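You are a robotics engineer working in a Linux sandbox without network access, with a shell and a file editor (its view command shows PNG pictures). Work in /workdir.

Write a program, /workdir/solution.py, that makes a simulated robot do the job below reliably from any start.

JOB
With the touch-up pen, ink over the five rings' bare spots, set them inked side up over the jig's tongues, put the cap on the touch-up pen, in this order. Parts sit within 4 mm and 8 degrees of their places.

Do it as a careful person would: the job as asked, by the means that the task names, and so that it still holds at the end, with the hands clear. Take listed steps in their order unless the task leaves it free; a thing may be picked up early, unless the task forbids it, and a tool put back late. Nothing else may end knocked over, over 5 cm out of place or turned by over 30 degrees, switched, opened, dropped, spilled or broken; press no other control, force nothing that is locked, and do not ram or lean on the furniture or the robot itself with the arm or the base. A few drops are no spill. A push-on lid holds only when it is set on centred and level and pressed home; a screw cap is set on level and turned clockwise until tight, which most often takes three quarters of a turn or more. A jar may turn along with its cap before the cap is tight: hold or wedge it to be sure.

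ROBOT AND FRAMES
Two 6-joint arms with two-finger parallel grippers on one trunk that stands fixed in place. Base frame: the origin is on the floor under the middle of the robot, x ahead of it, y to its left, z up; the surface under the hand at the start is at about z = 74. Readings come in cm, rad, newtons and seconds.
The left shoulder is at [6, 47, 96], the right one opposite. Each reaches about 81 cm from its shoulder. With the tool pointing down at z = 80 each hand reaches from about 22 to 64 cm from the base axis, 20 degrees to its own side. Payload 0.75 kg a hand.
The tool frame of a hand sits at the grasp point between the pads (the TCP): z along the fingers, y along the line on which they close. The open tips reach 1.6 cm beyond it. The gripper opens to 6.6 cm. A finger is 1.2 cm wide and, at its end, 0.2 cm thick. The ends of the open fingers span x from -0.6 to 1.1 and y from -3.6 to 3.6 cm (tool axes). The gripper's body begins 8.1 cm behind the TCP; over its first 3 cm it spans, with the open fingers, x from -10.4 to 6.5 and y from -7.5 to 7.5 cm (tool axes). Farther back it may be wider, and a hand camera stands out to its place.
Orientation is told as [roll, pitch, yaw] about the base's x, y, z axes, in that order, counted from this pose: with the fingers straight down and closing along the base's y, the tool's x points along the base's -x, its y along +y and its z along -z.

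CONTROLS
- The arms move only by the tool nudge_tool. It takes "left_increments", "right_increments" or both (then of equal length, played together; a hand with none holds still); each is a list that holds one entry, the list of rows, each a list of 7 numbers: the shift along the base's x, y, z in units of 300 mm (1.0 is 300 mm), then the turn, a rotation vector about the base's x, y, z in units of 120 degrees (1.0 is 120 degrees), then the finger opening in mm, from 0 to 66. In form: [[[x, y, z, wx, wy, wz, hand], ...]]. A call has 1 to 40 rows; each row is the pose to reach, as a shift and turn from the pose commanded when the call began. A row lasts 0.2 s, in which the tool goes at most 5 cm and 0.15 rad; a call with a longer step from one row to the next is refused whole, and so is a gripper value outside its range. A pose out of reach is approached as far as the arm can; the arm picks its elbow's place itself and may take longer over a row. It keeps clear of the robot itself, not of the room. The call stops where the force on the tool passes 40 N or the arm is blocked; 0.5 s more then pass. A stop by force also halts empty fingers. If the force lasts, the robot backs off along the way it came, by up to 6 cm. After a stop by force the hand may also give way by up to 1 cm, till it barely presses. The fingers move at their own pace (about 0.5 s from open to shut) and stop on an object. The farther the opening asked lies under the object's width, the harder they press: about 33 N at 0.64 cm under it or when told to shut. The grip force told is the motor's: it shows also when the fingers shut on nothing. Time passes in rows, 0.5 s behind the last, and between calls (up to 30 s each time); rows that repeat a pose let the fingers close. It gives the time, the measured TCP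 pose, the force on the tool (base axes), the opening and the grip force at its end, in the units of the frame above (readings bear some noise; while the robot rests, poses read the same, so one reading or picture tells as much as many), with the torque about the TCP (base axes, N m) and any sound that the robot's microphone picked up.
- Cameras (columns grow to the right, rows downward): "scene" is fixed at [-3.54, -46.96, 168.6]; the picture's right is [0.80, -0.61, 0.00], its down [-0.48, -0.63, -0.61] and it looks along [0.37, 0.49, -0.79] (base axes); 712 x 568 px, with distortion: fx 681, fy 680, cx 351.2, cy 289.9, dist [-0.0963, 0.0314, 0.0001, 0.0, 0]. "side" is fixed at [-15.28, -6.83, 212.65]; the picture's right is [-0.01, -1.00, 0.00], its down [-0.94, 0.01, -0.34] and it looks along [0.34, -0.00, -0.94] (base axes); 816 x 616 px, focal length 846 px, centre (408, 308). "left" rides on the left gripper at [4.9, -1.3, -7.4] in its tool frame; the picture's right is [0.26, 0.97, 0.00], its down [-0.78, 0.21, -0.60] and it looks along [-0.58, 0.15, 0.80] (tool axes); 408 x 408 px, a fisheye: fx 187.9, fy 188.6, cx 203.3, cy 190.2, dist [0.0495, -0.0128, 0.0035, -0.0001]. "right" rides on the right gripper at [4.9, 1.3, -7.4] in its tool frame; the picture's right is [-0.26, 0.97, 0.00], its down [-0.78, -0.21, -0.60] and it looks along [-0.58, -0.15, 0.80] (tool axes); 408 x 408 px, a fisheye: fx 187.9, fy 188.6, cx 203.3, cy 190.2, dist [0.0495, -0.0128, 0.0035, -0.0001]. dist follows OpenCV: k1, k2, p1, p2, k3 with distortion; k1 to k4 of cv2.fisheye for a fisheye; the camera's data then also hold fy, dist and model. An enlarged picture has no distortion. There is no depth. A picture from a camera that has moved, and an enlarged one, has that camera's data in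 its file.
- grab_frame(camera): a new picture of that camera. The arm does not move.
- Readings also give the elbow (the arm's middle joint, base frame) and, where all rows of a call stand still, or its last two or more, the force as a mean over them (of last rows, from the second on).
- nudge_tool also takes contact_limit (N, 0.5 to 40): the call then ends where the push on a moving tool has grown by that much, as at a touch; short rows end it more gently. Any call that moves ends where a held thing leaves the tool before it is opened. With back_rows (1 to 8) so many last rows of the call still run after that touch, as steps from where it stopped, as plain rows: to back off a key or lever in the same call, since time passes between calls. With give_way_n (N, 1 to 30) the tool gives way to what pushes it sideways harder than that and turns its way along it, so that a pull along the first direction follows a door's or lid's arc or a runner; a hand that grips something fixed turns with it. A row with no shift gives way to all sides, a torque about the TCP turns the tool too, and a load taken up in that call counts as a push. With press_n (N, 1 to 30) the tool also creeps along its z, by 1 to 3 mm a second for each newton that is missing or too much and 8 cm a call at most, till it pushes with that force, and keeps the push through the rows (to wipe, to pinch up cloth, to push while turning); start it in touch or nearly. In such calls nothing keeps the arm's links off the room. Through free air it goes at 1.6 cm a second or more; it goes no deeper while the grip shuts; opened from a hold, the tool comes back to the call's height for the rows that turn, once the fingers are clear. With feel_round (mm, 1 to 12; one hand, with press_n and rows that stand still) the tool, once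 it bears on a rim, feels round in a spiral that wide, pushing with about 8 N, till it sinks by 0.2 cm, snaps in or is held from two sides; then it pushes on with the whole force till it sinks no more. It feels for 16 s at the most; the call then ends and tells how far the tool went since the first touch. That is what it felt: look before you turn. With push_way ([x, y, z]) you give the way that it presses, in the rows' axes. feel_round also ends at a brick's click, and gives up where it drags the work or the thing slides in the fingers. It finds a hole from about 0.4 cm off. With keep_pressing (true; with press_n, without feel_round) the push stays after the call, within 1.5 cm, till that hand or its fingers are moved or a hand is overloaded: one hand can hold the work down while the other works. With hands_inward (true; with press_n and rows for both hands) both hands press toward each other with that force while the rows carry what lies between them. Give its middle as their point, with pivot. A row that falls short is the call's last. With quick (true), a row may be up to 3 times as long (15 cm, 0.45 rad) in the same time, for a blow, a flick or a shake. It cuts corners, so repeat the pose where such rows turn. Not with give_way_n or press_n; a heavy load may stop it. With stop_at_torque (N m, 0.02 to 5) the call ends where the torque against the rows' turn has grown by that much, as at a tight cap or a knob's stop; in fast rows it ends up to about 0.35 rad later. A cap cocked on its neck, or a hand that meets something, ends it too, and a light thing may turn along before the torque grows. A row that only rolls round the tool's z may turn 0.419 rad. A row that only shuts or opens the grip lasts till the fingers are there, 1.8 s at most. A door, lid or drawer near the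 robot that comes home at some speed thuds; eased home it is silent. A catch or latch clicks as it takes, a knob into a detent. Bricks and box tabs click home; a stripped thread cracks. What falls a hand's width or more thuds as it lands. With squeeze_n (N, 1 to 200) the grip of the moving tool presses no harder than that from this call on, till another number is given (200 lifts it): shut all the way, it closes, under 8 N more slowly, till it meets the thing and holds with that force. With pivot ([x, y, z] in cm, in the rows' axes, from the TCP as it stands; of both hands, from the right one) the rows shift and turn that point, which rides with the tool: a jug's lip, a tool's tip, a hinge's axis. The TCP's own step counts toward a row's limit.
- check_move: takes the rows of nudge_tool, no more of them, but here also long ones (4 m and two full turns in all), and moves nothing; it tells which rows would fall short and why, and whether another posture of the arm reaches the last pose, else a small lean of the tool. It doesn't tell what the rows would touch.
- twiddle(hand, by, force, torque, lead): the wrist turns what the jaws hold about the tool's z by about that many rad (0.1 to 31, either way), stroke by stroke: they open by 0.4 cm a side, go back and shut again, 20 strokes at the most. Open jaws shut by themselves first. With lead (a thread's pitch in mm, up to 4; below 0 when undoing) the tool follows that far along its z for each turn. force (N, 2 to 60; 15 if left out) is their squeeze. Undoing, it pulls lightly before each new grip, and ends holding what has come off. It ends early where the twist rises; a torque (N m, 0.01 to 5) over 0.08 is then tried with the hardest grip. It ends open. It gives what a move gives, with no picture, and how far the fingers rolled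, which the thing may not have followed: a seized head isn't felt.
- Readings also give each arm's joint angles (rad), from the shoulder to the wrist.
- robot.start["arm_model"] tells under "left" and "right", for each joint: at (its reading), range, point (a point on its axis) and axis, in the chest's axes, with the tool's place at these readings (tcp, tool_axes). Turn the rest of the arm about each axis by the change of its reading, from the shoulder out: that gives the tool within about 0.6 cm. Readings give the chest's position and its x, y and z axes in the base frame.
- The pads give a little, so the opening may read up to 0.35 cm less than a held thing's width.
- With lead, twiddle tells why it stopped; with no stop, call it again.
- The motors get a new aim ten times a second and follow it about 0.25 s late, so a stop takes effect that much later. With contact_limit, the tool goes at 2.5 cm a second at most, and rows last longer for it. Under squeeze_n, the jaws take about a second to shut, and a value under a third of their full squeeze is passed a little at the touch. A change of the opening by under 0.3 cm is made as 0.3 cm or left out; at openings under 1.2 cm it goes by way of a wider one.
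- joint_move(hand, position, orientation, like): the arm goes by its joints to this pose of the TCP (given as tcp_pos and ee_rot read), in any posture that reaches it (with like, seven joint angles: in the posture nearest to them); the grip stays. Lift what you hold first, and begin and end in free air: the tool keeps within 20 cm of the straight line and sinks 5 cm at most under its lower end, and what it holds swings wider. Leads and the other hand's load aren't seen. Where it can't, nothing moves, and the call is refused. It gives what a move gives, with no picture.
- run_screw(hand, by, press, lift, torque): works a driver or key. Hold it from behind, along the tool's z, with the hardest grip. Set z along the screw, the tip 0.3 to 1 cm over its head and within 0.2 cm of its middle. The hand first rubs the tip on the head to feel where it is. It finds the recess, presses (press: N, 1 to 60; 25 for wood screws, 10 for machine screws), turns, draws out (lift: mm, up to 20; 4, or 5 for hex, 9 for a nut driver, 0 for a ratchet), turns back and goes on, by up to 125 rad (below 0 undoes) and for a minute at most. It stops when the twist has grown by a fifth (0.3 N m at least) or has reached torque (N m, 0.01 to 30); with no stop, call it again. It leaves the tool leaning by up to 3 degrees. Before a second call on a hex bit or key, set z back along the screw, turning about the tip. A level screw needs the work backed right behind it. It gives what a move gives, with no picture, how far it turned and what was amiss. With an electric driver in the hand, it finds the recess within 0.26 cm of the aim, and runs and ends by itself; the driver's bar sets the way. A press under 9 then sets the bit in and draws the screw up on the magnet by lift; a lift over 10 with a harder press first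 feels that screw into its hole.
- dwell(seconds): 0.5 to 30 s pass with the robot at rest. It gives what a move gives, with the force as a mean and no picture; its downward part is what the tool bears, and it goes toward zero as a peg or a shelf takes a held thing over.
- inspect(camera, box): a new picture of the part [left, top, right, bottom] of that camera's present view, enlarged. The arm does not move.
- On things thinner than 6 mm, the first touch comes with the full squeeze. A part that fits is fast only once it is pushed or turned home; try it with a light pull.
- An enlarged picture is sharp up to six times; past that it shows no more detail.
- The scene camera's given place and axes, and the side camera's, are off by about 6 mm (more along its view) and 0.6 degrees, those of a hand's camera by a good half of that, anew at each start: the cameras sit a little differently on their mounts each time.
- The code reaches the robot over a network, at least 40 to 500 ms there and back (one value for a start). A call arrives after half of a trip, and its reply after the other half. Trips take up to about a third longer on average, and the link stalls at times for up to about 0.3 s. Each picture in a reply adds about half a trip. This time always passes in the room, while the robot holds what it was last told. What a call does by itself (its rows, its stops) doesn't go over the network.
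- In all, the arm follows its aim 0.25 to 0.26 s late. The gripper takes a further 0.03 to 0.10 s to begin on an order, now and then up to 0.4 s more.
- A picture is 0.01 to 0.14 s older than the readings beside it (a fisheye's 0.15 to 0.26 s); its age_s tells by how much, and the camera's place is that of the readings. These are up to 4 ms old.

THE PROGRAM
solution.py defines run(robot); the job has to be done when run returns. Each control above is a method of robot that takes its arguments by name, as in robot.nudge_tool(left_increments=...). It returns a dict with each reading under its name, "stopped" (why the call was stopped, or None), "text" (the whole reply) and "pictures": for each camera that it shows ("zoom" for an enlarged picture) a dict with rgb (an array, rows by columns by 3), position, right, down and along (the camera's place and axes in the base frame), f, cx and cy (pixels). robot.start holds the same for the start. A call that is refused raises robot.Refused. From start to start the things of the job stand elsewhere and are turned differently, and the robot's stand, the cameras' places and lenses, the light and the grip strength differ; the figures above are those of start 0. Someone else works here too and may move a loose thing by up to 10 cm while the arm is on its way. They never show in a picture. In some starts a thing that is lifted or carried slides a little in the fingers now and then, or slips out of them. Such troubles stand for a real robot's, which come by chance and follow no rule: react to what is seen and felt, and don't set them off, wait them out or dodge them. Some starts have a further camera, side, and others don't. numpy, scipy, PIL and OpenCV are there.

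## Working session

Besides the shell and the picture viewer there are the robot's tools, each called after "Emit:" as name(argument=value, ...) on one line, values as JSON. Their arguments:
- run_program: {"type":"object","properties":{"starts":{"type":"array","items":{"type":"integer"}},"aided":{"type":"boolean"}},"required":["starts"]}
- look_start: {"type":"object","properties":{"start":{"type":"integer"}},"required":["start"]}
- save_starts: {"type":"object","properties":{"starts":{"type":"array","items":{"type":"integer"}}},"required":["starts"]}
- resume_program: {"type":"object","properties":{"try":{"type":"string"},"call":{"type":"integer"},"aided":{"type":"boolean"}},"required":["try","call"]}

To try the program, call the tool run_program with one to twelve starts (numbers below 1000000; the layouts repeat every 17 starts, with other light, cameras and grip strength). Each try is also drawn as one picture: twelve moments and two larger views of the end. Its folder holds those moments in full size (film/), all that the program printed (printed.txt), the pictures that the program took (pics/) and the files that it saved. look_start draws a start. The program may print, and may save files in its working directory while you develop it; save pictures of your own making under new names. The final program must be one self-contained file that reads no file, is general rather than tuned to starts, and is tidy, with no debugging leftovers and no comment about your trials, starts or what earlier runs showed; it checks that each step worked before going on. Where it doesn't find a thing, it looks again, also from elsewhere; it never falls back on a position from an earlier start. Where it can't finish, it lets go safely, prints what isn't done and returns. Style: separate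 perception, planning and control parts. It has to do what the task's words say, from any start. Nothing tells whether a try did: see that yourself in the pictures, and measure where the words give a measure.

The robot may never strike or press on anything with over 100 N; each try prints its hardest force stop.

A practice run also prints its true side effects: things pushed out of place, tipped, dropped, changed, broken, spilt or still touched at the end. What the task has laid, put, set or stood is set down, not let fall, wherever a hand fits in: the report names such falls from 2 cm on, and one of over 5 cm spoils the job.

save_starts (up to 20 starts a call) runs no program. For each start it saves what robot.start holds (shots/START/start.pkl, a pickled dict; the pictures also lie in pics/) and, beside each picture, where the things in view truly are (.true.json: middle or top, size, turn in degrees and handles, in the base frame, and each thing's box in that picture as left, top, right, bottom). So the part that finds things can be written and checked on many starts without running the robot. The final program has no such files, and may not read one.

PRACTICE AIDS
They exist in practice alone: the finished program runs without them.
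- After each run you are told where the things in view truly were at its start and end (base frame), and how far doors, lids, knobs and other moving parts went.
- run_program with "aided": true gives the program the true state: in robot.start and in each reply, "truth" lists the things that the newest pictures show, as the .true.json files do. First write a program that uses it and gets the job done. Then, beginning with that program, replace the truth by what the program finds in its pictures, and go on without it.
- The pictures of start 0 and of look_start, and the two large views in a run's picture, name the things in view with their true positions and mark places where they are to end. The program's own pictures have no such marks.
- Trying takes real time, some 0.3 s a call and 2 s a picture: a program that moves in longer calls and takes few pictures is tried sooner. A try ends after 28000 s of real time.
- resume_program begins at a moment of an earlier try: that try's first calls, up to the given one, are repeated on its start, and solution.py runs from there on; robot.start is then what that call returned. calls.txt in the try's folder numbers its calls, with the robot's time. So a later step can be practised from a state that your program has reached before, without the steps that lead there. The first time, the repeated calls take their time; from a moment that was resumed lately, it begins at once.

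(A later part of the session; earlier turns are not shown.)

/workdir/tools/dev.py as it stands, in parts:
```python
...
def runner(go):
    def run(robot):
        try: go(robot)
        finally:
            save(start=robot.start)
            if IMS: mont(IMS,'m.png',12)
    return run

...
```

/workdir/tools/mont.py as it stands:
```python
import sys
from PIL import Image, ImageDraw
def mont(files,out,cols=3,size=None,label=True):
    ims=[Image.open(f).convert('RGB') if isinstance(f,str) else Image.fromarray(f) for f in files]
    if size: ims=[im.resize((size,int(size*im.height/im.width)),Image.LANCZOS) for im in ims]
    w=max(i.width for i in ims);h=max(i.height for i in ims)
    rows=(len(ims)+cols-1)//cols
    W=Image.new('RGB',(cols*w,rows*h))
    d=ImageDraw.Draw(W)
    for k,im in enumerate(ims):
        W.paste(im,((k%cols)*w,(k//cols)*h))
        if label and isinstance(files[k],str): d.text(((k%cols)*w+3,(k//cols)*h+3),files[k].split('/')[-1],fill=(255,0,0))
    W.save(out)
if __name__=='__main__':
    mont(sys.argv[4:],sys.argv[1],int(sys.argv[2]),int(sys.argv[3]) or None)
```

View /workdir/runs/040_start2/film.png

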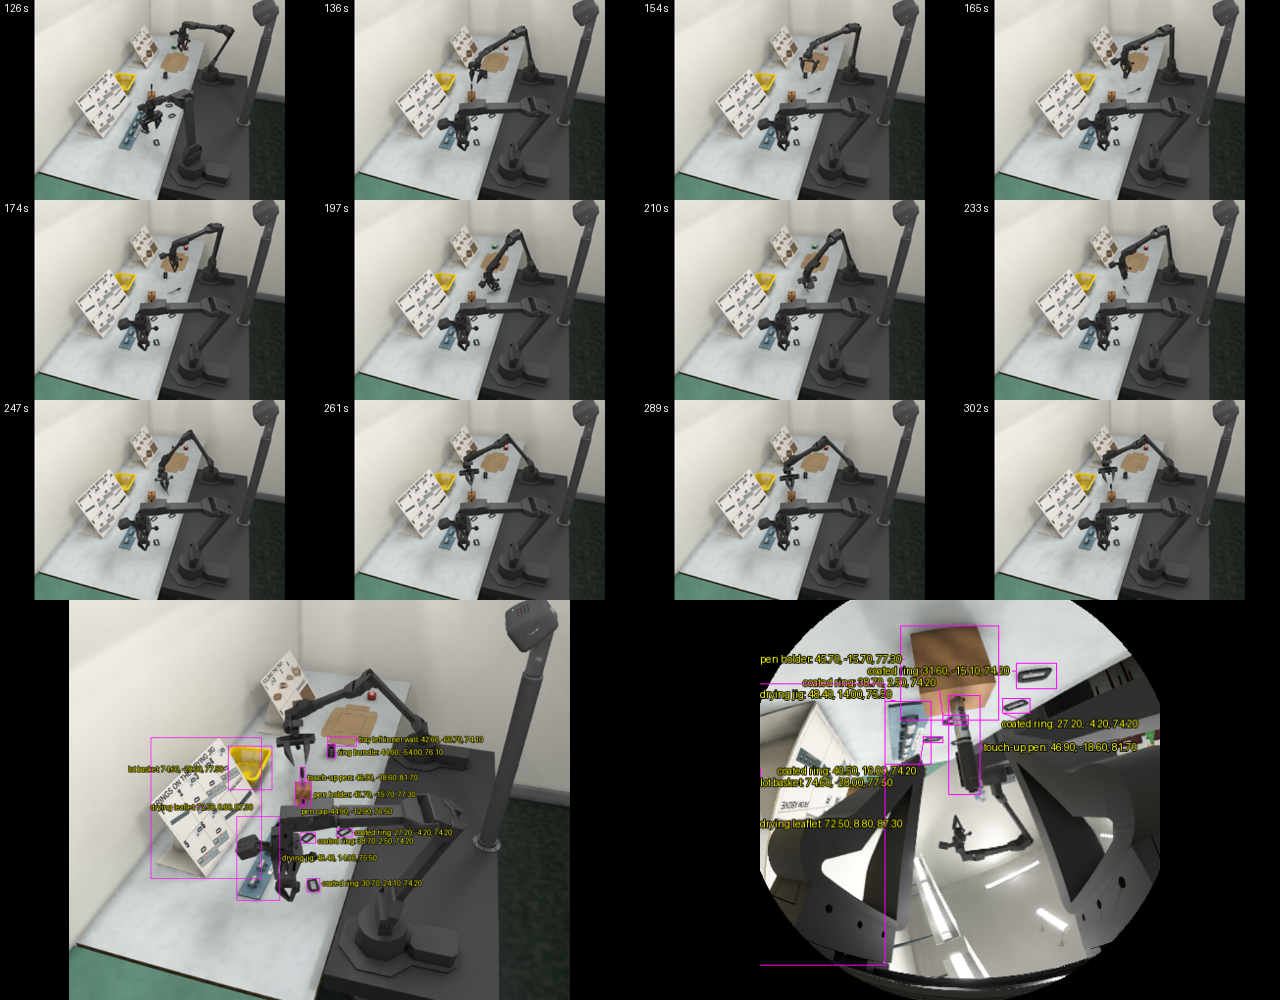

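```bash
cd /workdir; cat > tools/exp.py <<'E'
from dev import *
import e_job
run=runner(e_job.run)
E
cat src/b_perception.py
```

```text
from a_geometry import *  # DEV


# ======================================================================================
# Perception
# ======================================================================================

def given_camera(picture):
    """The camera's pose as the robot reads it."""
    axes = np.array([picture[name] for name in ("right", "down", "along")], float).T
    return pose(picture["position"], Rotation.from_matrix(axes).as_matrix())


def finger_corners(opening, side, margin=0.0):
    """Corners of a hull round one finger, in the tool frame."""
    slices = ((1.6 + margin, -0.3, 0.8, 0.2), (-3.3, -1.1, 3.0, 2.4), (-6.5, -1.3, 3.2, 2.6))
    return np.array([(x, side * (opening / 2 + y), z) for z, low, high, thick in slices
                     for x in (low - margin, high + margin) for y in (-margin, thick + margin)])


class View:
    """A hand camera's picture, whole or enlarged, and the pose it was taken from."""

    def __init__(self, picture, q, tool, mount, opening):
        self.rgb = picture["rgb"].astype(np.float32)
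        self.grey = self.rgb.mean(2)
        self.focal = np.array([picture["f"], picture.get("fy", picture["f"])])
        self.centre = np.array([picture["cx"], picture["cy"]])
        self.fisheye = np.array(picture["dist"]) if picture.get("model") == "fisheye" else None
        self.q, self.tool, self.mount, self.opening = q, tool, mount, opening
        self.camera = tool @ mount
        self.clear = self.inside_lens()
        for side in (-1, 1):
            tip, middle, root = apply(tool, finger_corners(opening, side, 0.12)).reshape(3, 4, 3)
            slices = np.r_[np.linspace(tip, middle, 5), [root]]
            for pair in zip(slices, slices[1:]):
                self.clear[self.cover(np.concatenate(pair))] = 0

    @property
    def eye(self):
        return self.camera[:3, 3]

    def seen_from(self, tool, mount=None):
        """The same picture with another idea of where it was taken."""
        view = copy.copy(self)
        view.tool, view.mount = tool, self.mount if mount is None else mount
        view.camera = tool @ view.mount
        return view

    def without(self, corners):
        """The same picture with the hull of some points left out."""
        view = copy.copy(self)
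        view.clear = self.clear * ~self.cover(corners)
        return view

    def project(self, points):
        local = (np.asarray(points, float) - self.eye) @ self.camera[:3, :3]
        if self.fisheye is None:
            return local[..., :2] / np.maximum(local[..., 2:], 0.1) * self.focal + self.centre
        off = np.linalg.norm(local[..., :2], axis=-1)
        angle = np.minimum(np.arctan2(off, local[..., 2]), 1.7)
        radius = angle * np.polyval(np.r_[self.fisheye[::-1], 1], angle**2)
        return local[..., :2] * (radius / (off + 1e-9))[..., None] * self.focal + self.centre

    def rays(self, pixels):
        xy = (np.asarray(pixels, float) - self.centre) / self.focal
        depth = np.ones(xy.shape[:-1] + (1,))
        if self.fisheye is not None:
            angle = radius = np.linalg.norm(xy, axis=-1, keepdims=True) + 1e-9
            for _ in range(6):
                angle = radius / np.polyval(np.r_[self.fisheye[::-1], 1], angle**2)
            xy, depth = xy * np.sin(angle) / radius, np.cos(angle)
        return unit(np.concatenate([xy, depth], -1)) @ self.camera[:3, :3].T

    def on_level(self, pixels, height):
        rays = self.rays(pixels)
        return self.eye + rays * (height - self.eye[2]) / np.minimum(rays[..., 2:], -1e-3)

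    def cover(self, corners):
        """Which pixels the hull of some points covers."""
        mix = np.linspace(0, 1, 5)[:, None, None, None]
        pixels = self.project(mix * corners[:, None] + (1 - mix) * corners).reshape(-1, 2)
        hull = cv2.convexHull(np.clip(pixels, -4000, 4000).astype(np.int32))
        return cv2.fillConvexPoly(np.zeros(self.grey.shape, np.uint8), hull, 1) > 0

    def inside_lens(self):
        """1 where the picture shows neither the lens's rim nor the gripper's body."""
        mask = np.pad(np.ones(np.array(self.grey.shape) - 6, np.uint8), 3)
        if self.fisheye is not None:
            v, u = np.indices(mask.shape)
            across, down = (u - self.centre[0]) / self.focal[0], (v - self.centre[1]) / self.focal[1]
            mask[(np.hypot(across, down) > 1.08) | (down > 0.7)] = 0
        return mask

    def sample(self, image, pixels, order=1):
        return map_coordinates(image, [pixels[..., 1] - 0.5, pixels[..., 0] - 0.5],
                               order=order, mode="nearest")

    def shows(self, points):
        return self.sample(self.clear, self.project(points), 0) > 0

    def warp(self, image, points):
        """The image at a grid of points in the room."""
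        pixels = np.clip(self.project(points) - 0.5, -9999, 9999).astype(np.float32)
        return cv2.remap(image, pixels[..., 0], pixels[..., 1], cv2.INTER_LINEAR)


@dataclass
class Edges:
    """Points on a thing's visible edges, the edges' directions and their brighter sides."""
    points: np.ndarray
    along: np.ndarray
    bright: np.ndarray

    @staticmethod
    def line(a, b, count, bright, trim=0.15):
        a, b = np.array(a, float), np.array(b, float)
        along = unit(b - a)
        points = np.linspace(a + trim * along, b - trim * along, count)
        return Edges(points, np.tile(along, (count, 1)), np.tile(np.array(bright, float), (count, 1)))

    @staticmethod
    def join(parts):
        return Edges(*(np.concatenate([getattr(p, name) for p in parts])
                       for name in ("points", "along", "bright")))

    def where(self, keep):
        return Edges(self.points[keep], self.along[keep], self.bright[keep])


@dataclass
class Fit:
    """A fitted pose, the share and number of its edges found in place, and how well they fit."""
    pose: np.ndarray
    score: float = 0.0
    count: int = 0
    misfit: float = np.inf
    covariance: np.ndarray = None


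def behind_box(points, eye, low, high):
    """Which points a box hides from the eye."""
    sight = eye - points + 1e-9
    a, b = (np.array(low) - points) / sight, (np.array(high) - points) / sight
    enter, leave = np.minimum(a, b).max(1), np.maximum(a, b).min(1)
    return (enter < leave) & (leave > 0.004) & (enter < 1)


def find_edges(view, image, edges, place, width):
    """Search across each edge in view for the step in brightness that belongs to it."""
    edges = edges.where(view.shows(apply(place, edges.points)))
    pixels = view.project(apply(place, edges.points))
    along = unit(view.project(apply(place, edges.points + 0.02 * edges.along)) - pixels)
    normal = np.stack([-along[:, 1], along[:, 0]], 1)
    toward = view.project(apply(place, edges.points + 0.02 * edges.bright)) - pixels
    sign = np.sign((toward * normal).sum(1))[:, None]
    steps = np.arange(-width - 2, width + 2.01, 0.5)
    line = pixels[:, None] + steps[:, None] * normal[:, None]
    profile = sum(view.sample(image, line + k * along[:, None]) for k in (-1.5, 0, 1.5)) / 3
    slope = 2 * gaussian_filter1d(profile, 1.6, axis=1, order=1, mode="nearest")
    slope = np.where(sign == 0, np.abs(slope), slope * sign) * view.sample(view.clear, line, 0)
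    best = 3 + (slope * np.exp(-0.35 * (steps / width) ** 2))[:, 3:-3].argmax(1)
    index = np.arange(len(best))
    for _ in range(2):
        around = np.stack([slope[index, best + k] for k in (-1, 0, 1)], 1)
        best = np.clip(best + around.argmax(1) - 1, 1, len(steps) - 2)
    a, b, c = (slope[index, best + k] for k in (-1, 0, 1))
    offset = steps[best] + 0.5 * np.clip(0.5 * (a - c) / np.minimum(a - 2 * b + c, -1e-6), -1, 1)
    return edges.points, pixels + offset[:, None] * normal, normal, b


def search_widths(view, place, slack):
    """Narrowing search widths in pixels for a thing that may be slack from its place."""
    pixels = slack * view.focal[0] / np.linalg.norm(view.eye - place[:3, 3])
    return [width for width in (32, 20, 12, 7, 4) if width < 1.3 * pixels] + [2.5, 2]


def align(views, outline, place, spread, widths, channel=lambda view: view.grey, weakest=2.5):
    """Move a thing's pose till its outline lies on the edges in the views.

    outline(eye, width) gives the edges as seen from a point of the thing's frame; spread
    says how far the pose may be off, per axis of nudged(); widths are search widths in pixels.
    """
    guess, spread = place, np.maximum(spread, 1e-6)
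    for width in widths:
        found, expected = [], 0
        for view in views:
            edges = outline(apply(inverse(place), view.eye), width)
            points, pixels, normal, strength = find_edges(view, channel(view), edges, place, width)
            keep = strength > weakest
            found.append((view, points[keep], pixels[keep], normal[keep]))
            expected += len(points)
        if sum(len(f[1]) for f in found) < 12:
            return Fit(guess)

        def misses(p):
            return np.concatenate([((view.project(apply(p, points)) - pixels) * normal).sum(1)
                                   for view, points, pixels, normal in found])

        scale = max(0.5, 0.2 * width)
        for _ in range(6):
            miss = misses(place)
            slopes = np.stack([misses(nudged(place, 1e-4 * e)) - miss for e in np.eye(6)], 1) / 1e-4
            weighted = slopes.T / (scale**2 + miss**2) / 4
            information = weighted @ slopes + np.diag(spread**-2.0)
            pull = weighted @ miss + difference(place, guess) / spread**2
            place = nudged(place, -np.linalg.solve(information, pull))
    miss = np.minimum(np.abs(misses(place)), width)
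    good = int((miss < 0.5 * width).sum())
    misfit = (miss.sum() + width * (expected - len(miss))) / expected
    return Fit(place, good / expected, good, misfit, np.linalg.inv(information))


def search(view, image, shape, height, yaws, step, share=0.97):
    """Level poses at which a flat dark shape matches the picture, with their match, best first.

    shape(x, y) tells which points are dark and which are to be compared at all.
    """
    reach = 1.4 * (view.eye[2] - height)
    low = np.maximum(view.eye[:2] - reach, WORK_AREA[0])
    high = np.minimum(view.eye[:2] + reach, WORK_AREA[1])
    if (high - low).min() < 8:
        return []
    x, y = np.meshgrid(np.arange(low[0], high[0], step), np.arange(low[1], high[1], step))
    grid = np.stack([x, y, np.full_like(x, height)], -1)
    valid = view.warp(view.clear.astype(np.float32), grid) > 0.99
    if valid.sum() < 200:
        return []
    blur = 0.4 * step * view.focal[0] / (view.eye[2] - height)
    flat = view.warp(cv2.GaussianBlur(image, (0, 0), blur), grid)
    dark = (1 - flat / np.percentile(flat[valid], 75)) * valid
    u, v = np.meshgrid(*[np.arange(-96, 97) * step] * 2)
    matches = []
    for yaw in yaws:
        inside, compared = shape(np.cos(yaw) * u + np.sin(yaw) * v, np.cos(yaw) * v - np.sin(yaw) * u)
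        box = np.ix_(compared.any(1), compared.any(0))

        def total(picture, mask):
            return cv2.filter2D(picture.astype(np.float32), -1, mask[box].astype(np.float32),
                                borderType=cv2.BORDER_CONSTANT)

        count, ones = np.maximum(total(valid, compared), 1), total(valid, inside)
        mean = total(dark, compared) / count
        variance = np.maximum(total(dark**2, compared) - count * mean**2, 0) + count * 0.06**2
        scale = np.sqrt(np.maximum(ones - ones**2 / count, 1) * variance)
        matches.append((total(dark, inside) - ones * mean) / scale * (count > share * compared.sum()))
    best, which = np.max(matches, 0), np.argmax(matches, 0)
    peaks = (best >= cv2.dilate(best, np.ones((21, 21)))) & (best > 0.45)
    found = [(m, flat_pose(*p[:2], yaws[k])) for m, p, k in zip(best[peaks], grid[peaks], which[peaks])]
    return sorted(found, key=lambda entry: -entry[0])


class Jig:
    """The drying jig. Its frame lies on the table: y along the plate, the label toward -x."""

    HALF = np.array([3.787, 20.525])
    HEIGHT, BEVEL = 0.695, 0.26
    LABEL = (-3.571, -2.249, 9.508)
    TONGUES = np.array([(0.145, 7.6 * k, 0.0) for k in (2, 1, 0, -1, -2)])
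    TOP = np.array([0.511, 1.556, 3.016])
    SHOULDER = np.array([0.754, 1.801, 2.646])
    REST = 1.78

    @classmethod
    def outline(cls, eye, width):
        parts = []
        near, far, half = cls.LABEL
        for side in (-1, 1):
            for axis, count in ((0, 50), (1, 12)):
                angle = np.arctan2(cls.HALF[axis] - eye[axis] * side, eye[2])
                middle = cls.BEVEL if angle < 0 else cls.HEIGHT - cls.BEVEL
                ends = np.full((2, 3), middle + cls.BEVEL * np.sin(angle))
                ends[:, axis] = side * (cls.HALF[axis] - cls.BEVEL * (1 - np.cos(angle)))
                ends[:, 1 - axis] = -cls.HALF[1 - axis], cls.HALF[1 - axis]
                parts.append(Edges.line(*ends, count, side * np.eye(3)[axis], 0.4))
            y, x = side * half, far if side > 0 else near
            parts.append(Edges.line((near, y, cls.HEIGHT), (far, y, cls.HEIGHT), 5, (0, -side, 0)))
            parts.append(Edges.line((x, -half, cls.HEIGHT), (x, half, cls.HEIGHT), 24, (-side, 0, 0)))
            for foot in cls.TONGUES if width < 5 else ():
                a, b = foot + cls.TOP * (side, side, 1), foot + cls.TOP * (side, -side, 1)
                parts.append(Edges.line(a, b, 7, (-side, 0, 0)))
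                parts.append(Edges.line(a, foot + cls.TOP * (-side, side, 1), 4, (0, -side, 0)))
        edges = Edges.join(parts)
        hidden = np.zeros(len(edges.points), bool)
        for foot in cls.TONGUES:
            for size in (cls.TOP - 0.03, cls.SHOULDER - 0.08):
                hidden |= behind_box(edges.points, eye, foot - size * (1, 1, 0), foot + size)
        return edges.where(~hidden)

    @classmethod
    def shape(cls, x, y):
        near, far, half = cls.LABEL
        label = (x > near) & (x < far) & (np.abs(y) < half)
        plate, surround = ((np.abs(x) < cls.HALF[0] + rim) & (np.abs(y) < cls.HALF[1] + rim) for rim in (0, 2))
        return plate & ~label, surround

    @classmethod
    def fit(cls, view, place, spread, widths):
        return align([view], cls.outline, place, spread, widths, lambda v: v.rgb[..., 0])

    @classmethod
    def detect(cls, view, guesses=()):
        """The best fit from the guesses and the likely places, for a camera that may be degrees off."""
        yaws = np.radians(np.arange(-30, 31, 3))
        found = search(view, view.rgb[..., 0], cls.shape, TABLE + cls.HEIGHT, yaws, 0.4, 0.8)
        fits = [cls.fit(view, place @ pose((0, slide, 0)), np.r_[[3] * 3, [0.1] * 3], (16, 10, 6, 4, 2.5, 2))
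                for place in [*guesses, *(place for _, place in found[:2])] for slide in (0, -3.5, 3.5)]
        return max([Fit(None)] + [fit for fit in fits if fit.count > 100], key=lambda fit: fit.score)


class Fingers:
    """The open fingertips, in the tool frame."""
< truncated lines 313-380 >
...n([view], cls.outline, place, spread, search_widths(view, place, slack), lambda v: v.rgb[..., 2])

    @classmethod
    def track(cls, view, place, slack, tilt=0.01):
        """The best of the fits with narrow and wide searches."""
        return max((cls.fit(view, place, s, tilt) for s in (slack / 2, slack, 2 * slack)), key=lambda fit: fit.score)

    @classmethod
    def detect(cls, view, height=TABLE):
        """Fits of all rings in the picture, each turned the way that suits its bowed bar."""
        fits = []
        yaws = np.radians(np.arange(0, 180, 12))
        for _, place in search(view, view.grey, cls.shape, height + cls.THICK / 2, yaws, 0.2)[:8]:
            ways = [raised(place, height - TABLE) @ pose(axes=rot_z(a)) @ pose((-0.15, 0, 0)) for a in (0, np.pi)]
            fits.append(min((cls.fit(view, way, 0.35) for way in ways), key=lambda fit: fit.misfit))
        return [fit for fit in fits if fit.score > 0.7]

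    @classmethod
    def bare_metal(cls, view, place, brightness=0.4):
        """Points of the ring's top that show as a bright island, in its frame, and the area each stands for.

        The table beside the ring and the sheen along its bars are long, and so are left out.
        """
        step = 0.025
        x, y = np.meshgrid(np.arange(-2.6, 2.9, step), np.arange(-3.6, 3.6, step))
        local = np.stack([x, y, np.full_like(x, cls.THICK)], -1)
        loop = np.r_[cls.HALF_OUTLINE, cls.HALF_OUTLINE[-2::-1] * (1, -1)]
        body = cv2.fillPoly(np.zeros(x.shape, np.uint8), [np.int32((loop - local[0, 0, :2]) / step + 0.5)], 1)
        around = cv2.distanceTransform(1 - body, cv2.DIST_L2, 3) * step > 0.6
        body[(np.abs(x) < cls.HOLE[0]) & (np.abs(y) < cls.HOLE[1])] = 0
        top = cv2.distanceTransform(body, cv2.DIST_L2, 5) * step > 0.14
        grid = apply(place, local)
        grey, seen = view.warp(view.grey, grid), view.warp(view.clear, grid) > 0
        if not (top & seen).any() or not (around & seen).any():
            return local[:0, 0], step**2
        lines = (np.ones((1, 33)), np.ones((33, 1)), np.eye(23), np.eye(23)[::-1])
        island = grey - np.max([cv2.morphologyEx(grey, cv2.MORPH_OPEN, line.astype(np.uint8)) for line in lines], 0)
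        contrast = np.median(grey[around & seen]) - np.median(grey[top & seen])
        return local[top & seen & (island > brightness * contrast)], step**2

    @classmethod
    def spot(cls, view, place):
        """The middle of the bare spot in the ring's frame, or None."""
        points, area = cls.bare_metal(view, place)
        if not len(points):
            return None
        near = np.linalg.norm(points[::5, None] - points, axis=2) < 0.35
        patch = points[near[near.sum(1).argmax()]]
        return patch.mean(0) if len(patch) * area > 0.03 else None

    @classmethod
    def still_bare(cls, view, place, spot):
        """What is left of a known spot, which lies along its bar: its points and its area."""
        points, area = cls.bare_metal(view, place, 0.3)
        half = (0.34, 0.2) if abs(spot[1]) > cls.HOLE[1] else (0.2, 0.34)
        points = points[np.linalg.norm((points - spot)[:, :2] / half, axis=1) < 1]
        return points, len(points) * area


def woodiness(view):
    """How much redder than blue each pixel is, whatever its brightness."""
    red, blue = view.rgb[..., 0], view.rgb[..., 2]
    return 200 * (red - blue) / (red + blue + 30)


class Holder:
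    """The wooden pen holder. Its frame lies under its middle, x toward the high end."""

    HALF = np.array([5.5, 2.985])
    STEP, HIGH, LOW = 0.51, 6.63, 2.2
    HOLE, SOCKET = np.array([3.0, 0, 0.6]), np.array([-3.0, 0, 0.5])
    CAP_LENGTH = 4.1
    CORNERS = box_corners((*-HALF, 0), (*HALF, HIGH))
    BLOCKS = np.array([[(-HALF[0], -HALF[1], 0), (*HALF, LOW)], [(STEP, -HALF[1], 0), (*HALF, HIGH)]])

    @classmethod
    def outline(cls, eye, width):
        length, half = cls.HALF
        side_view = np.array([(-length, 0, 0), (length, 0, 0), (length, 0, cls.HIGH),
                              (cls.STEP, 0, cls.HIGH), (cls.STEP, 0, cls.LOW), (-length, 0, cls.LOW)])
        across = np.array([0, 1.0, 0])
        normals = np.cross(across, unit(np.roll(side_view, -1, 0) - side_view))
        parts = []
        for k, (a, b) in enumerate(zip(side_view, np.roll(side_view, -1, 0))):
            lines = [(a - half * across, a + half * across, normals[k - 1])]
            lines += [(a + s * half * across, b + s * half * across, s * across) for s in (-1, 1)]
            for start, end, other in lines:
                if (normals[k] @ (eye - start)) * (other @ (eye - start)) < 0:
                    parts.append(Edges.line(start, end, 16, -normals[k] - other, 0.3))
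        edges = Edges.join(parts)
        on_wood = [behind_box(edges.points, toward, low + 0.03, high - 0.03)
                   for low, high in cls.BLOCKS for toward in (eye, 2 * edges.points - eye)]
        return edges.where(~np.any(on_wood, axis=0))

    @classmethod
    def fit(cls, view, place, slack=0.5):
        spread = np.r_[slack, slack, 0.2, 0.005, 0.005, slack / 6]
        return align([view], cls.outline, place, spread, search_widths(view, place, slack), woodiness, 1.5)

    @classmethod
    def detect(cls, view):
        """The best fit among the wood-coloured patches in the picture."""
        tone = cv2.GaussianBlur(woodiness(view), (0, 0), 1.2)
        wood = (tone > np.median(tone[view.clear > 0]) + 25) & (view.clear > 0)
        count, labels, stats, middles = cv2.connectedComponentsWithStats(wood.astype(np.uint8))
        fits = [Fit(None)]
        for k in range(1, count):
            middle = view.on_level(middles[k], TABLE + 2.8)
            ray, across, down = view.rays(middles[k] + np.array([(0, 0), (1, 0), (0, 1)]))
            area = stats[k, cv2.CC_STAT_AREA] * abs(np.cross(across, down) @ ray) * np.sum((middle - view.eye)**2)
            if not (25 < area < 170 and in_work_area(middle)):
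                continue
            patch, guesses = labels == k, []
            for yaw in np.radians(np.arange(0, 360, 15)):
                place = flat_pose(*middle[:2], yaw) @ pose((-1, 0, 0))
                cover = np.any([view.cover(apply(place, box_corners(*b))) for b in cls.BLOCKS], 0) & (view.clear > 0)
                guesses.append(((cover & patch).sum() / (cover | patch).sum(), place))
            guesses.sort(key=lambda guess: -guess[0])
            for overlap, place in guesses[:3]:
                for way in (place, place @ pose((2, 0, 0), rot_z(np.pi))) if overlap > 0.5 else ():
                    fits.append(cls.fit(view, way, 1.3))
        return min(fits, key=lambda fit: fit.misfit if fit.count > 70 else np.inf)

    @classmethod
    def holds(cls, view, place, foot):
        """Whether the pen's black rear shows where it does when the nib's end is at this foot."""
        line = apply(place, foot + np.linspace(11, 13.5, 12)[:, None] * UP)
        top = apply(place, [(x, y, cls.HIGH) for x in (1.2, 3, 4.8) for y in (-2.2, 2.2)])
        red = view.rgb[..., 0]
        return np.median(view.sample(red, view.project(line))) < 0.55 * np.median(view.sample(red, view.project(top)))


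class Pen:
    """The touch-up pen. Its frame lies at the nib's end, z toward the rear."""

    LENGTH, RADIUS = 14.1, 0.6
    END, BALL = np.zeros(3), 0.138
    NIB, WIDEST = BALL * UP, 3.2 * UP
    # Height and radius along the front's side; height, radius and brighter side of each change of colour.
    FRONT = np.array([(0.2, 0.166), (0.747, 0.241), (1.0, 0.315), (1.5, 0.421), (2.0, 0.465), (2.6, 0.453)])
    SEAMS = ((0.747, 0.241, 1), (3.316, RADIUS, -1), (3.534, RADIUS, 1))
    BLACK = (-np.inf, 0.747)
    # From, to and half width of the black stretches by which a lying pen is told.
    MARKS = ((0.05, 0.7, 0.06), (3.3, 3.55, 0.3), (9.65, 14.0, 0.35))
    CORNERS = np.array([(r * np.cos(a), r * np.sin(a), z) for a in np.arange(8) * np.pi / 4
                        for r, z in ((0.2, -0.02), (0.26, 0.6), (0.52, 1.6), (0.7, 3.2), (0.75, 9.0))])
    HULL = box_corners((-1, -1, -0.9), (1, 1, 9))

    @classmethod
    def outline(cls, eye, width):
        facing, off = unit(eye * (1, 1, 0)), np.linalg.norm(eye[:2])
        across = np.cross(UP, facing)

        def outward(angles):
            return np.cos(angles)[:, None] * facing + np.sin(angles)[:, None] * across

        middle = cls.END + cls.BALL * UP
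        sight = unit(eye - middle)
        angles = np.linspace(-1.3, 1.3, 14)[:, None]
        out = np.cos(angles) * np.cross(sight, across) * np.sign(np.cross(across, sight)[2]) + np.sin(angles) * across
        parts = [Edges(middle + cls.BALL * out, np.cross(sight, out), out * (middle[2] > cls.BLACK[0]))]
        for z, radius, bright in cls.SEAMS:
            out = outward(np.linspace(-1.1, 1.1, int(27 * radius) + 1))
            parts.append(Edges(radius * out + z * UP, np.cross(UP, out), np.tile(bright * UP, (len(out), 1))))
        for profile in (cls.FRONT, [(3.75, cls.RADIUS), (5.75, cls.RADIUS)]):
            for (z0, r0), (z1, r1) in zip(profile, profile[1:]):
                cosine = (r0 + (r1 - r0) / (z1 - z0) * (eye[2] - z0)) / off
                for out in outward(np.arccos(cosine) * np.array([-1, 1])) if abs(cosine) < 0.9 else ():
                    parts.append(Edges.line(r0 * out + z0 * UP, r1 * out + z1 * UP, int((z1 - z0) / 0.2) + 2,
                                            out * (z1 <= cls.BLACK[1]), 0.08))
        return Edges.join(parts)

    @classmethod
    def in_fingers(cls, lean, slide, aside=0.0):
        """The pen's pose in the tool frame when it leans so far from the fingers' direction."""
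        axes = rot_y(lean + np.pi)
        return pose(axes @ (aside, 0, -slide), axes)

    @staticmethod
    def swung(grip, angle):
        return pose(Fingers.PADS, rot_y(angle)) @ pose(-Fingers.PADS) @ grip

    @staticmethod
    def lean(grip):
        return np.arctan2(-grip[0, 2], -grip[2, 2])

    @classmethod
    def fit(cls, view, grip, slack, depth=None):
        """Fit the held pen in the tool frame, about slack from the given pose, or depth along the fingers."""
        view = view.seen_from(np.eye(4))
        spread = np.r_[slack, slack / 2, depth or slack, 0.015, slack / 8, 1e-4]
        return align([view], cls.outline, grip, spread, search_widths(view, grip, slack), weakest=1.5)

    @classmethod
    def track(cls, view, grip):
        """The best fit of a pen that may have slid and swung a little in the fingers.

        A picture tells the pen's distance poorly, so a pen that seems not to have moved keeps it.
        """
        best = cls.fit(view, grip, 0.1, 0.01)
        for swing, slide in itertools.product((0, -0.025, 0.025, -0.05, 0.05), (0, -0.28, 0.28, -0.56)):
            if best.score > 0.8:
                break
            fit = cls.fit(view, cls.swung(grip, swing) @ pose((0, 0, slide)), 0.1, 0.05)
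            best = fit if fit.score > best.score + 0.02 else best
        return best

    @staticmethod
    def wears_cap(view, grip):
        """Whether the front shows black, as the cap is, and not white like the barrel."""
        view = view.seen_from(np.eye(4))
        front, barrel = (np.median(view.sample(view.grey, view.project(apply(grip, points)))) for points in (
            [(-0.4, y, z) for y in (-0.15, 0.15) for z in (1.4, 1.8, 2.2)],
            [(-0.55, y, z) for y in (-0.25, 0, 0.25) for z in (4.2, 4.6, 5.0)]))
        return front < 0.6 * barrel

    @classmethod
    def detect_held(cls, view, grip):
        """Search the plane between the fingers, far round a grip, for the edges of the pen's black parts."""
        local = view.seen_from(np.eye(4))
        grey = np.log(cv2.GaussianBlur(view.grey, (0, 0), view.focal[0] / 600) + 10)
        shifts = np.array([(x, 0, z) for x in np.arange(-0.6, 0.7, 0.2) for z in np.arange(-4, 3.4, 0.12)])
        found = []
        for angle in np.radians(np.arange(-30, 31, 0.75)):
            swung = cls.swung(grip, angle)
            edges = cls.outline(apply(inverse(swung), local.eye), 2)
            edges = edges.where(edges.bright.any(1))
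            bright, dark = (local.project(apply(swung, edges.points + side * edges.bright + shifts[:, None]))
                            for side in (0.1, -0.1))
            contrast = np.clip(local.sample(grey, bright) - local.sample(grey, dark), -0.3, 0.4)
            match = (contrast * local.sample(local.clear, dark, 0)).mean(1)
            found.append((match.max(), swung @ pose(shifts[match.argmax()])))
        fits = [cls.fit(view, guess, 0.2) for _, guess in sorted(found, key=lambda entry: -entry[0])[:10]]
        return cls.fit(view, max(fits, key=lambda fit: fit.score).pose, 0.1)

    @classmethod
    def lying(cls, x, y, yaw, slope=0.0):
        """The pose of a pen on the table, with its nib at x, y and its rear toward yaw."""
        return pose((x, y, TABLE + cls.RADIUS), rot_z(yaw) @ rot_y(np.pi / 2 - slope))

    @classmethod
    def detect_lying(cls, view):
        """Search the table for the black rear, then round it for the black band and nib; best fit first."""
        def shape(x, y):
            return (np.abs(x) < 2.2) & (np.abs(y) < 0.7), (np.abs(x) < 3.2) & (np.abs(y) < 1.8)

        grey = np.log(view.grey + 10)
        middle = np.mean(cls.MARKS[-1][:2])
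        shifts = np.array([(0, y, z) for y in np.arange(-0.4, 0.41, 0.1) for z in np.arange(-0.8, 0.81, 0.08)])
        marks = [(np.array([(0, y, z) for y in (-half, half) for z in np.linspace(low + 0.06, high - 0.06, 4)]),
                  np.array([(0, y, z) for y in (-half, half) for z in (low - 0.2, high + 0.2)]))
                 for low, high, half in cls.MARKS]
        fits = []
        for _, place in search(view, view.grey, shape, TABLE + cls.RADIUS, np.radians(np.arange(0, 180, 15)), 0.2)[:12]:
            best = Fit(None)
            for degrees in np.r_[-16:16:0.5, 164:196:0.5]:
                guess = cls.lying(*place[:2, 3], yaw_of(place) + np.radians(degrees)) @ pose(-middle * UP)
                if view.shows(apply(guess, [(0, 0, -0.5), (0, 0, 3.4), (0, 0, cls.LENGTH)])).all():
                    contrasts = [np.subtract(*(view.sample(grey, view.project(apply(guess, points + shifts[:, None]))).mean(1)
                                               for points in mark[::-1])) for mark in marks]
                    match = np.prod(np.maximum(contrasts, 0), axis=0) ** (1 / len(marks))
                    if match.max() > best.score:
                        best = Fit(guess @ pose(shifts[match.argmax()]), match.max())
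            fits.append(best)
        return sorted((fit for fit in fits if fit.score > 0.25), key=lambda fit: -fit.score)


class CappedPen(Pen):
    """The pen with its black cap pressed home."""

    END, BALL = -1.0 * UP, 0.58
    WIDEST = np.zeros(3)
    FRONT = np.array([(0.2, 0.65), (3.0, 0.65)])
    SEAMS = ((3.26, Pen.RADIUS, 1), (3.534, Pen.RADIUS, 1))
    BLACK = (0, 3.26)
    CORNERS = Pen.HULL
```

Emit:
run_program(starts=[3,4,9], aided=true)

```text
start 3: the program ran to its end; ended at 1081 s after 481 calls; force stops 0; side effects: tu ring0 on the floor; picture: runs/041_start3/film.png
truly, at the start (base frame, cm): touch-up pen middle [47.0, -24.5, 81.7], turned -71.0 degrees; drying jig middle [58.4, 9.0, 75.5], turned -90.0 degrees; coated ring middle [37.8, 25.2, 74.2], turned -122.0 degrees; coated ring middle [42.5, 38.6, 74.2], turned -178.0 degrees; coated ring middle [40.8, 8.9, 74.2], turned 122.0 degrees; coated ring middle [46.3, 19.4, 74.2], turned -150.0 degrees; coated ring middle [37.3, -11.0, 74.2], turned 162.0 degrees; pen cap middle [45.1, -18.6, 76.5], turned -71.0 degrees; pen holder middle [46.1, -21.3, 77.3], turned -71.0 degrees; drying leaflet middle [79.6, 21.3, 87.3], turned -97.0 degrees
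truly, at the end (base frame, cm): touch-up pen middle [47.0, -24.5, 81.7], turned -71.0 degrees; drying jig middle [58.4, 9.0, 75.5], turned -90.0 degrees; coated ring middle [25.0, -12.0, 0.2], turned 142.0 degrees; coated ring middle [42.5, 38.6, 74.2], turned -178.0 degrees; coated ring middle [40.8, 8.9, 74.2], turned 122.0 degrees; coated ring middle [32.7, -0.3, 74.2], turned 135.0 degrees; coated ring middle [37.3, -11.0, 74.2], turned 162.0 degrees; ring bundle middle [54.6, -59.0, 76.1], turned -75.0 degrees; raw slider middle [43.9, 79.5, 76.5], turned -90.0 degrees; tray left front ear middle [43.5, -77.2, 74.1], turned to 0.0 degrees (shut 90.0, open 0.0); tray left inner wall middle [52.6, -71.7, 74.1], turned to 0.0 degrees (shut 90.0, open 0.0); raw rectangle ring middle [48.2, 79.5, 76.5], turned -90.0 degrees; tray left wall top middle [52.6, -74.5, 74.1], turned to 0.0 degrees (shut 90.0, open 0.0); pen holder middle [46.1, -21.3, 77.3], turned -71.0 degrees
truly, parts that move: tray left front ear turns from 90 (shut) to 0 (open) degrees: 0 at the start, 0 to 0 on the way, 0 at the end; tray left inner wall turns from 90 (shut) to 0 (open) degrees: 0 at the start, 0 to 0 on the way, 0 at the end; tray left wall top turns from 90 (shut) to 0 (open) degrees: 0 at the start, 0 to 0 on the way, 0 at the end; tray left outer wall turns from 90 (shut) to 0 (open) degrees: 0 at the start, 0 to 0 on the way, 0 at the end; tray left back ear turns from 90 (shut) to 0 (open) degrees: 0 at the start, 0 to 0 on the way, 0 at the end
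Trying again: a ring is not where it was.
Trying again: a ring was not found again.
Trying again: a ring was not found again.
Trying again: a ring was not found again.
Trying again: a ring was not found again.
Trying again: a ring was not found again.
Trying again: a ring was not found again.
Trying again: a ring was not found again.
Trying again: a ring was not found again.
Not done: 5 rings not inked, 5 rings not on the jig, the pen not capped.

start 4: the program ran to its end; ended at 1174 s after 493 calls; force stops 0; side effects: tu ring0 on the floor; picture: runs/041_start4/film.png
truly, at the start (base frame, cm): touch-up pen middle [47.7, -17.9, 81.7], turned -88.0 degrees; drying jig middle [58.3, 9.0, 75.5], turned -90.0 degrees; coated ring middle [39.8, 23.6, 74.2], turned -165.0 degrees; coated ring middle [43.2, 32.1, 74.2], turned -41.0 degrees; coated ring middle [62.2, -17.6, 74.2], turned 123.0 degrees; coated ring middle [48.5, 21.1, 74.2], turned 46.0 degrees; coated ring middle [37.6, -26.3, 74.2], turned -109.0 degrees; pen cap middle [47.6, -11.8, 76.5], turned -88.0 degrees; pen holder middle [47.7, -14.6, 77.3], turned -88.0 degrees
truly, at the end (base frame, cm): touch-up pen middle [47.7, -17.9, 81.7], turned -88.0 degrees; drying jig middle [58.3, 9.0, 75.5], turned -90.0 degrees; coated ring middle [24.1, 13.2, 0.2], turned -174.0 degrees; coated ring middle [43.2, 32.1, 74.2], turned -41.0 degrees; coated ring middle [62.2, -17.6, 74.2], turned 123.0 degrees; coated ring middle [32.7, 0.1, 74.2], turned 45.0 degrees; coated ring middle [37.6, -26.3, 74.2], turned -109.0 degrees; ring bundle middle [54.7, -59.0, 76.1], turned -75.0 degrees; raw slider middle [43.9, 79.5, 76.5], turned -90.0 degrees; tray left front ear middle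 [43.5, -77.2, 74.1], turned to 0.0 degrees (shut 90.0, open 0.0); raw rectangle ring middle [48.2, 79.5, 76.5], turned -90.0 degrees; tray left inner wall middle [52.6, -71.7, 74.1], turned to 0.0 degrees (shut 90.0, open 0.0)
truly, parts that move: tray left front ear turns from 90 (shut) to 0 (open) degrees: 0 at the start, 0 to 0 on the way, 0 at the end; tray left inner wall turns from 90 (shut) to 0 (open) degrees: 0 at the start, 0 to 0 on the way, 0 at the end; tray left wall top turns from 90 (shut) to 0 (open) degrees: 0 at the start, 0 to 0 on the way, 0 at the end; tray left outer wall turns from 90 (shut) to 0 (open) degrees: 0 at the start, 0 to 0 on the way, 0 at the end; tray left back ear turns from 90 (shut) to 0 (open) degrees: 0 at the start, 0 to 0 on the way, 0 at the end
Trying again: a ring is not where it was.
Trying again: a ring was not found again.
Trying again: a ring was not found again.
Trying again: a ring was not found again.
Trying again: a ring was not found again.
Trying again: a ring was not found again.
Trying again: a ring was not found again.
Trying again: a ring was not found again.
Trying again: a ring was not found again.
Not done: 5 rings not inked, 5 rings not on the jig, the pen not capped.

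start 9: the program ran to its end; ended at 1589 s after 1160 calls; force stops 1, the hardest at 41 N; side effects: none; picture: runs/041_start9/film.png
truly, at the start (base frame, cm): touch-up pen middle [51.4, -29.2, 81.7], turned -83.0 degrees; drying jig middle [58.4, 4.0, 75.5], turned -90.0 degrees; coated ring middle [50.3, 31.6, 74.2], turned 134.0 degrees; coated ring middle [35.1, -8.3, 74.2], turned 23.0 degrees; coated ring middle [47.7, 16.5, 74.2], turned -54.0 degrees; coated ring middle [38.6, -18.7, 74.2], turned 105.0 degrees; coated ring middle [45.1, -9.3, 74.2], turned 59.0 degrees; pen holder middle [51.1, -25.9, 77.3], turned -83.0 degrees; pen cap middle [50.8, -23.1, 76.5], turned -83.0 degrees; ring bundle middle [54.6, -64.0, 76.1], turned -75.0 degrees
truly, at the end (base frame, cm): touch-up pen middle [51.1, -28.9, 81.7], turned -77.0 degrees; drying jig middle [58.4, 4.0, 75.5], turned -90.0 degrees; coated ring middle [44.5, -10.6, 74.2], turned -176.0 degrees; coated ring middle [58.6, 11.6, 76.0], turned -90.0 degrees; coated ring middle [32.9, 1.2, 74.2], turned -91.0 degrees; coated ring middle [60.8, -4.8, 75.8], turned -89.0 degrees; coated ring middle [58.6, -11.2, 76.0], turned -89.0 degrees; raw slider middle [43.9, 74.5, 76.5], turned -90.0 degrees; ring bundle middle [54.6, -64.0, 76.1], turned -75.0 degrees; raw rectangle ring middle [48.2, 74.5, 76.5], turned -90.0 degrees; raw d-ring middle [52.5, 74.5, 76.6], turned -90.0 degrees; pen holder middle [51.0, -25.9, 77.3], turned -86.0 degrees; casting holder middle [54.6, 74.5, 74.8], turned -90.0 degrees; raw rectangle ring middle [56.8, 74.5, 76.5], turned -90.0 degrees; pen cap middle [50.8, -23.0, 76.5], turned -86.0 degrees
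truly, parts that move: tray left inner wall turns from 90 (shut) to 0 (open) degrees: 0 at the start, 0 to 0 on the way, 0 at the end; tray left wall top turns from 90 (shut) to 0 (open) degrees: 0 at the start, 0 to 0 on the way, 0 at the end; tray left front ear turns from 90 (shut) to 0 (open) degrees: 0 at the start, 0 to 0 on the way, 0 at the end; tray left back ear turns from 90 (shut) to 0 (open) degrees: 0 at the start, 0 to 0 on the way, 0 at the end; tray left outer wall turns from 90 (shut) to 0 (open) degrees: 0 at the start, 0 to 0 on the way, 0 at the end
Trying again: a ring is not where it was.
Trying again: a ring is not where it was.
Trying again: a ring is not where it was.
Trying again: a ring does not rest on its seat.
Trying again: a move of the right arm was refused: row 23 steps farther than a row can; nothing moved.
Trying again: a move of the right arm was refused: row 5 steps farther than a row can; nothing moved.
Trying again: a move of the right arm was refused: row 2 steps farther than a row can; nothing moved.
Trying again: the right arm was stopped: stopped in row 14 (right hand): the force on the tool passed its limit at 41 N (the readings are from after the stop); the commanded pose is now the measured one.
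Trying again: a ring was not found again.
Trying again: a ring was not found again.
Trying again: a ring was not found again.
Trying again: a ring was not found again.
Not done: 3 rings not on the jig, the pen not capped.
```

```bash
cd /workdir; for r in 041_start3 041_start4; do echo == $r; grep -vE '^\s+low' runs/$r/notes.txt | head -40; done
```

```text
== 041_start3
STEP survey t 0.0 look 0
STEP stage 4 t 127.7 look 28
STEP stage 2 t 127.7 look 28
STEP stage 3 t 127.7 look 28
  plan 3 left 7 [33.28  0.41]
  lying 0.99 123 [ 0.5  0.7  0.4 -0.1  0.   0. ]
  lying 0.99 123 [ 0.2  0.4  0.   0.  -0.   0. ]
  pinch [ 0.9  0.7 -0.2] [-0.1  1.7  4.1]
  eased [-0.3 -0.7  0.3] [-1.7  0.5 -0.1]
  held 0.96 98 [ 1.1  0.7 -0.  -0.4 -0.3 -0.2] 3.39
STEP deliver t 147.4 look 31
  held 0.90 91 [-0.1  0.1  0.1 -0.1 -0.1 -0.1] 3.39
  lying 0.99 123 [ 1.  -1.   0.1  0.   0.   0. ]
STEP stage 0 t 164.2 look 33
  plan 0 left 1 [26.52 -5.64]
  lying 0.99 123 [-0.2 -0.   0.1  0.   0.  -0. ]
  lying 0.99 123 [-0.3  0.4 -0.4  0.   0.   0. ]
  pinch [-0.4 -0.4  0.3] [-4.1  2.   5.8]
  eased [-0.4 -0.4  0.3] [-1.9  1.2  1.8]
  held 0.96 103 [ 0.5 -0.3  0.1 -0.5 -0.1 -0.1] 5.19
STEP deliver t 182.8 look 36
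  held 0.67 72 [ 0.1 -0.2 -0.6  1.2 -1.2  0.5] 5.19
  lying 0.04 5 [ 8.7 -1.1  0.3 -0.   0.   1. ]
TROUBLE a ring is not where it was ['deliver', 'set_down', 'sight_lying']
STEP find_ring_again 0 t 200.8 look 38
TROUBLE a ring was not found again ['find_ring_again']
STEP find_ring_again 0 t 305.9 look 57
TROUBLE a ring was not found again ['find_ring_again']
STEP find_ring_again 0 t 416.3 look 76
TROUBLE a ring was not found again ['find_ring_again']
STEP find_ring_again 0 t 526.3 look 95
TROUBLE a ring was not found again ['find_ring_again']
STEP find_ring_again 0 t 636.0 look 114
TROUBLE a ring was not found again ['find_ring_again']
STEP find_ring_again 0 t 745.6 look 133
TROUBLE a ring was not found again ['find_ring_again']
STEP find_ring_again 0 t 855.7 look 152
TROUBLE a ring was not found again ['find_ring_again']
STEP find_ring_again 0 t 965.2 look 171
TROUBLE a ring was not found again ['find_ring_again']
== 041_start4
STEP survey t 0.0 look 0
STEP stage 4 t 133.0 look 28
STEP stage 2 t 133.0 look 28
STEP stage 3 t 133.0 look 28
  plan 3 left 13 [35.37  0.83]
  lying 0.98 121 [ 0.1  0.  -0.2  0.   0.  -0. ]
  lying 0.97 120 [-0.2 -0.2 -0.1  0.  -0.   0. ]
  pinch [-0.6  0.5 -0.5] [-6.   3.   5.6]
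  eased [-0.6  0.5 -0.5] [-0.2 -0.6  0.2]
  held 1.00 104 [ 0.2 -0.3 -0.2 -0.2  0.1  1.2] 5.18
STEP deliver t 150.6 look 31
  held 0.97 100 [-0.1  0.1  0.1 -0.2  0.1 -0.2] 5.18
  lying 0.98 121 [ 0.4  0.6 -0.9  0.   0.   0. ]
STEP stage 0 t 166.1 look 33
  plan 0 left 7 [28.5   3.65]
  lying 0.98 121 [ 0.1  0.8 -0.3 -0.   0.  -0. ]
  lying 0.94 117 [-0.4  0.2 -0.2  0.   0.  -0. ]
  pinch [-0.2 -0.6  0.3] [-3.   0.3  6.2]
  eased [-0.3 -0.7  0.3] [ 0.2 -1.8 -0.6]
  held 0.99 101 [-0.2  0.  -0.2  0.1 -0.8  0.2] 3.4
STEP deliver t 187.7 look 36
  held 0.62 63 [-0.1 -0.1 -0.2  1.1 -0.8  0.3] 3.4
  lying 0.04 5 [ 6.6 -1.5  0.  -0.   0.  -1.2]
TROUBLE a ring is not where it was ['deliver', 'set_down', 'sight_lying']
STEP find_ring_again 0 t 205.1 look 38
TROUBLE a ring was not found again ['find_ring_again']
STEP find_ring_again 0 t 321.6 look 57
TROUBLE a ring was not found again ['find_ring_again']
STEP find_ring_again 0 t 443.2 look 76
TROUBLE a ring was not found again ['find_ring_again']
STEP find_ring_again 0 t 564.9 look 95
TROUBLE a ring was not found again ['find_ring_again']
STEP find_ring_again 0 t 685.6 look 114
TROUBLE a ring was not found again ['find_ring_again']
STEP find_ring_again 0 t 806.9 look 133
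TROUBLE a ring was not found again ['find_ring_again']
STEP find_ring_again 0 t 927.9 look 152
TROUBLE a ring was not found again ['find_ring_again']
STEP find_ring_again 0 t 1048.5 look 171
TROUBLE a ring was not found again ['find_ring_again']
```

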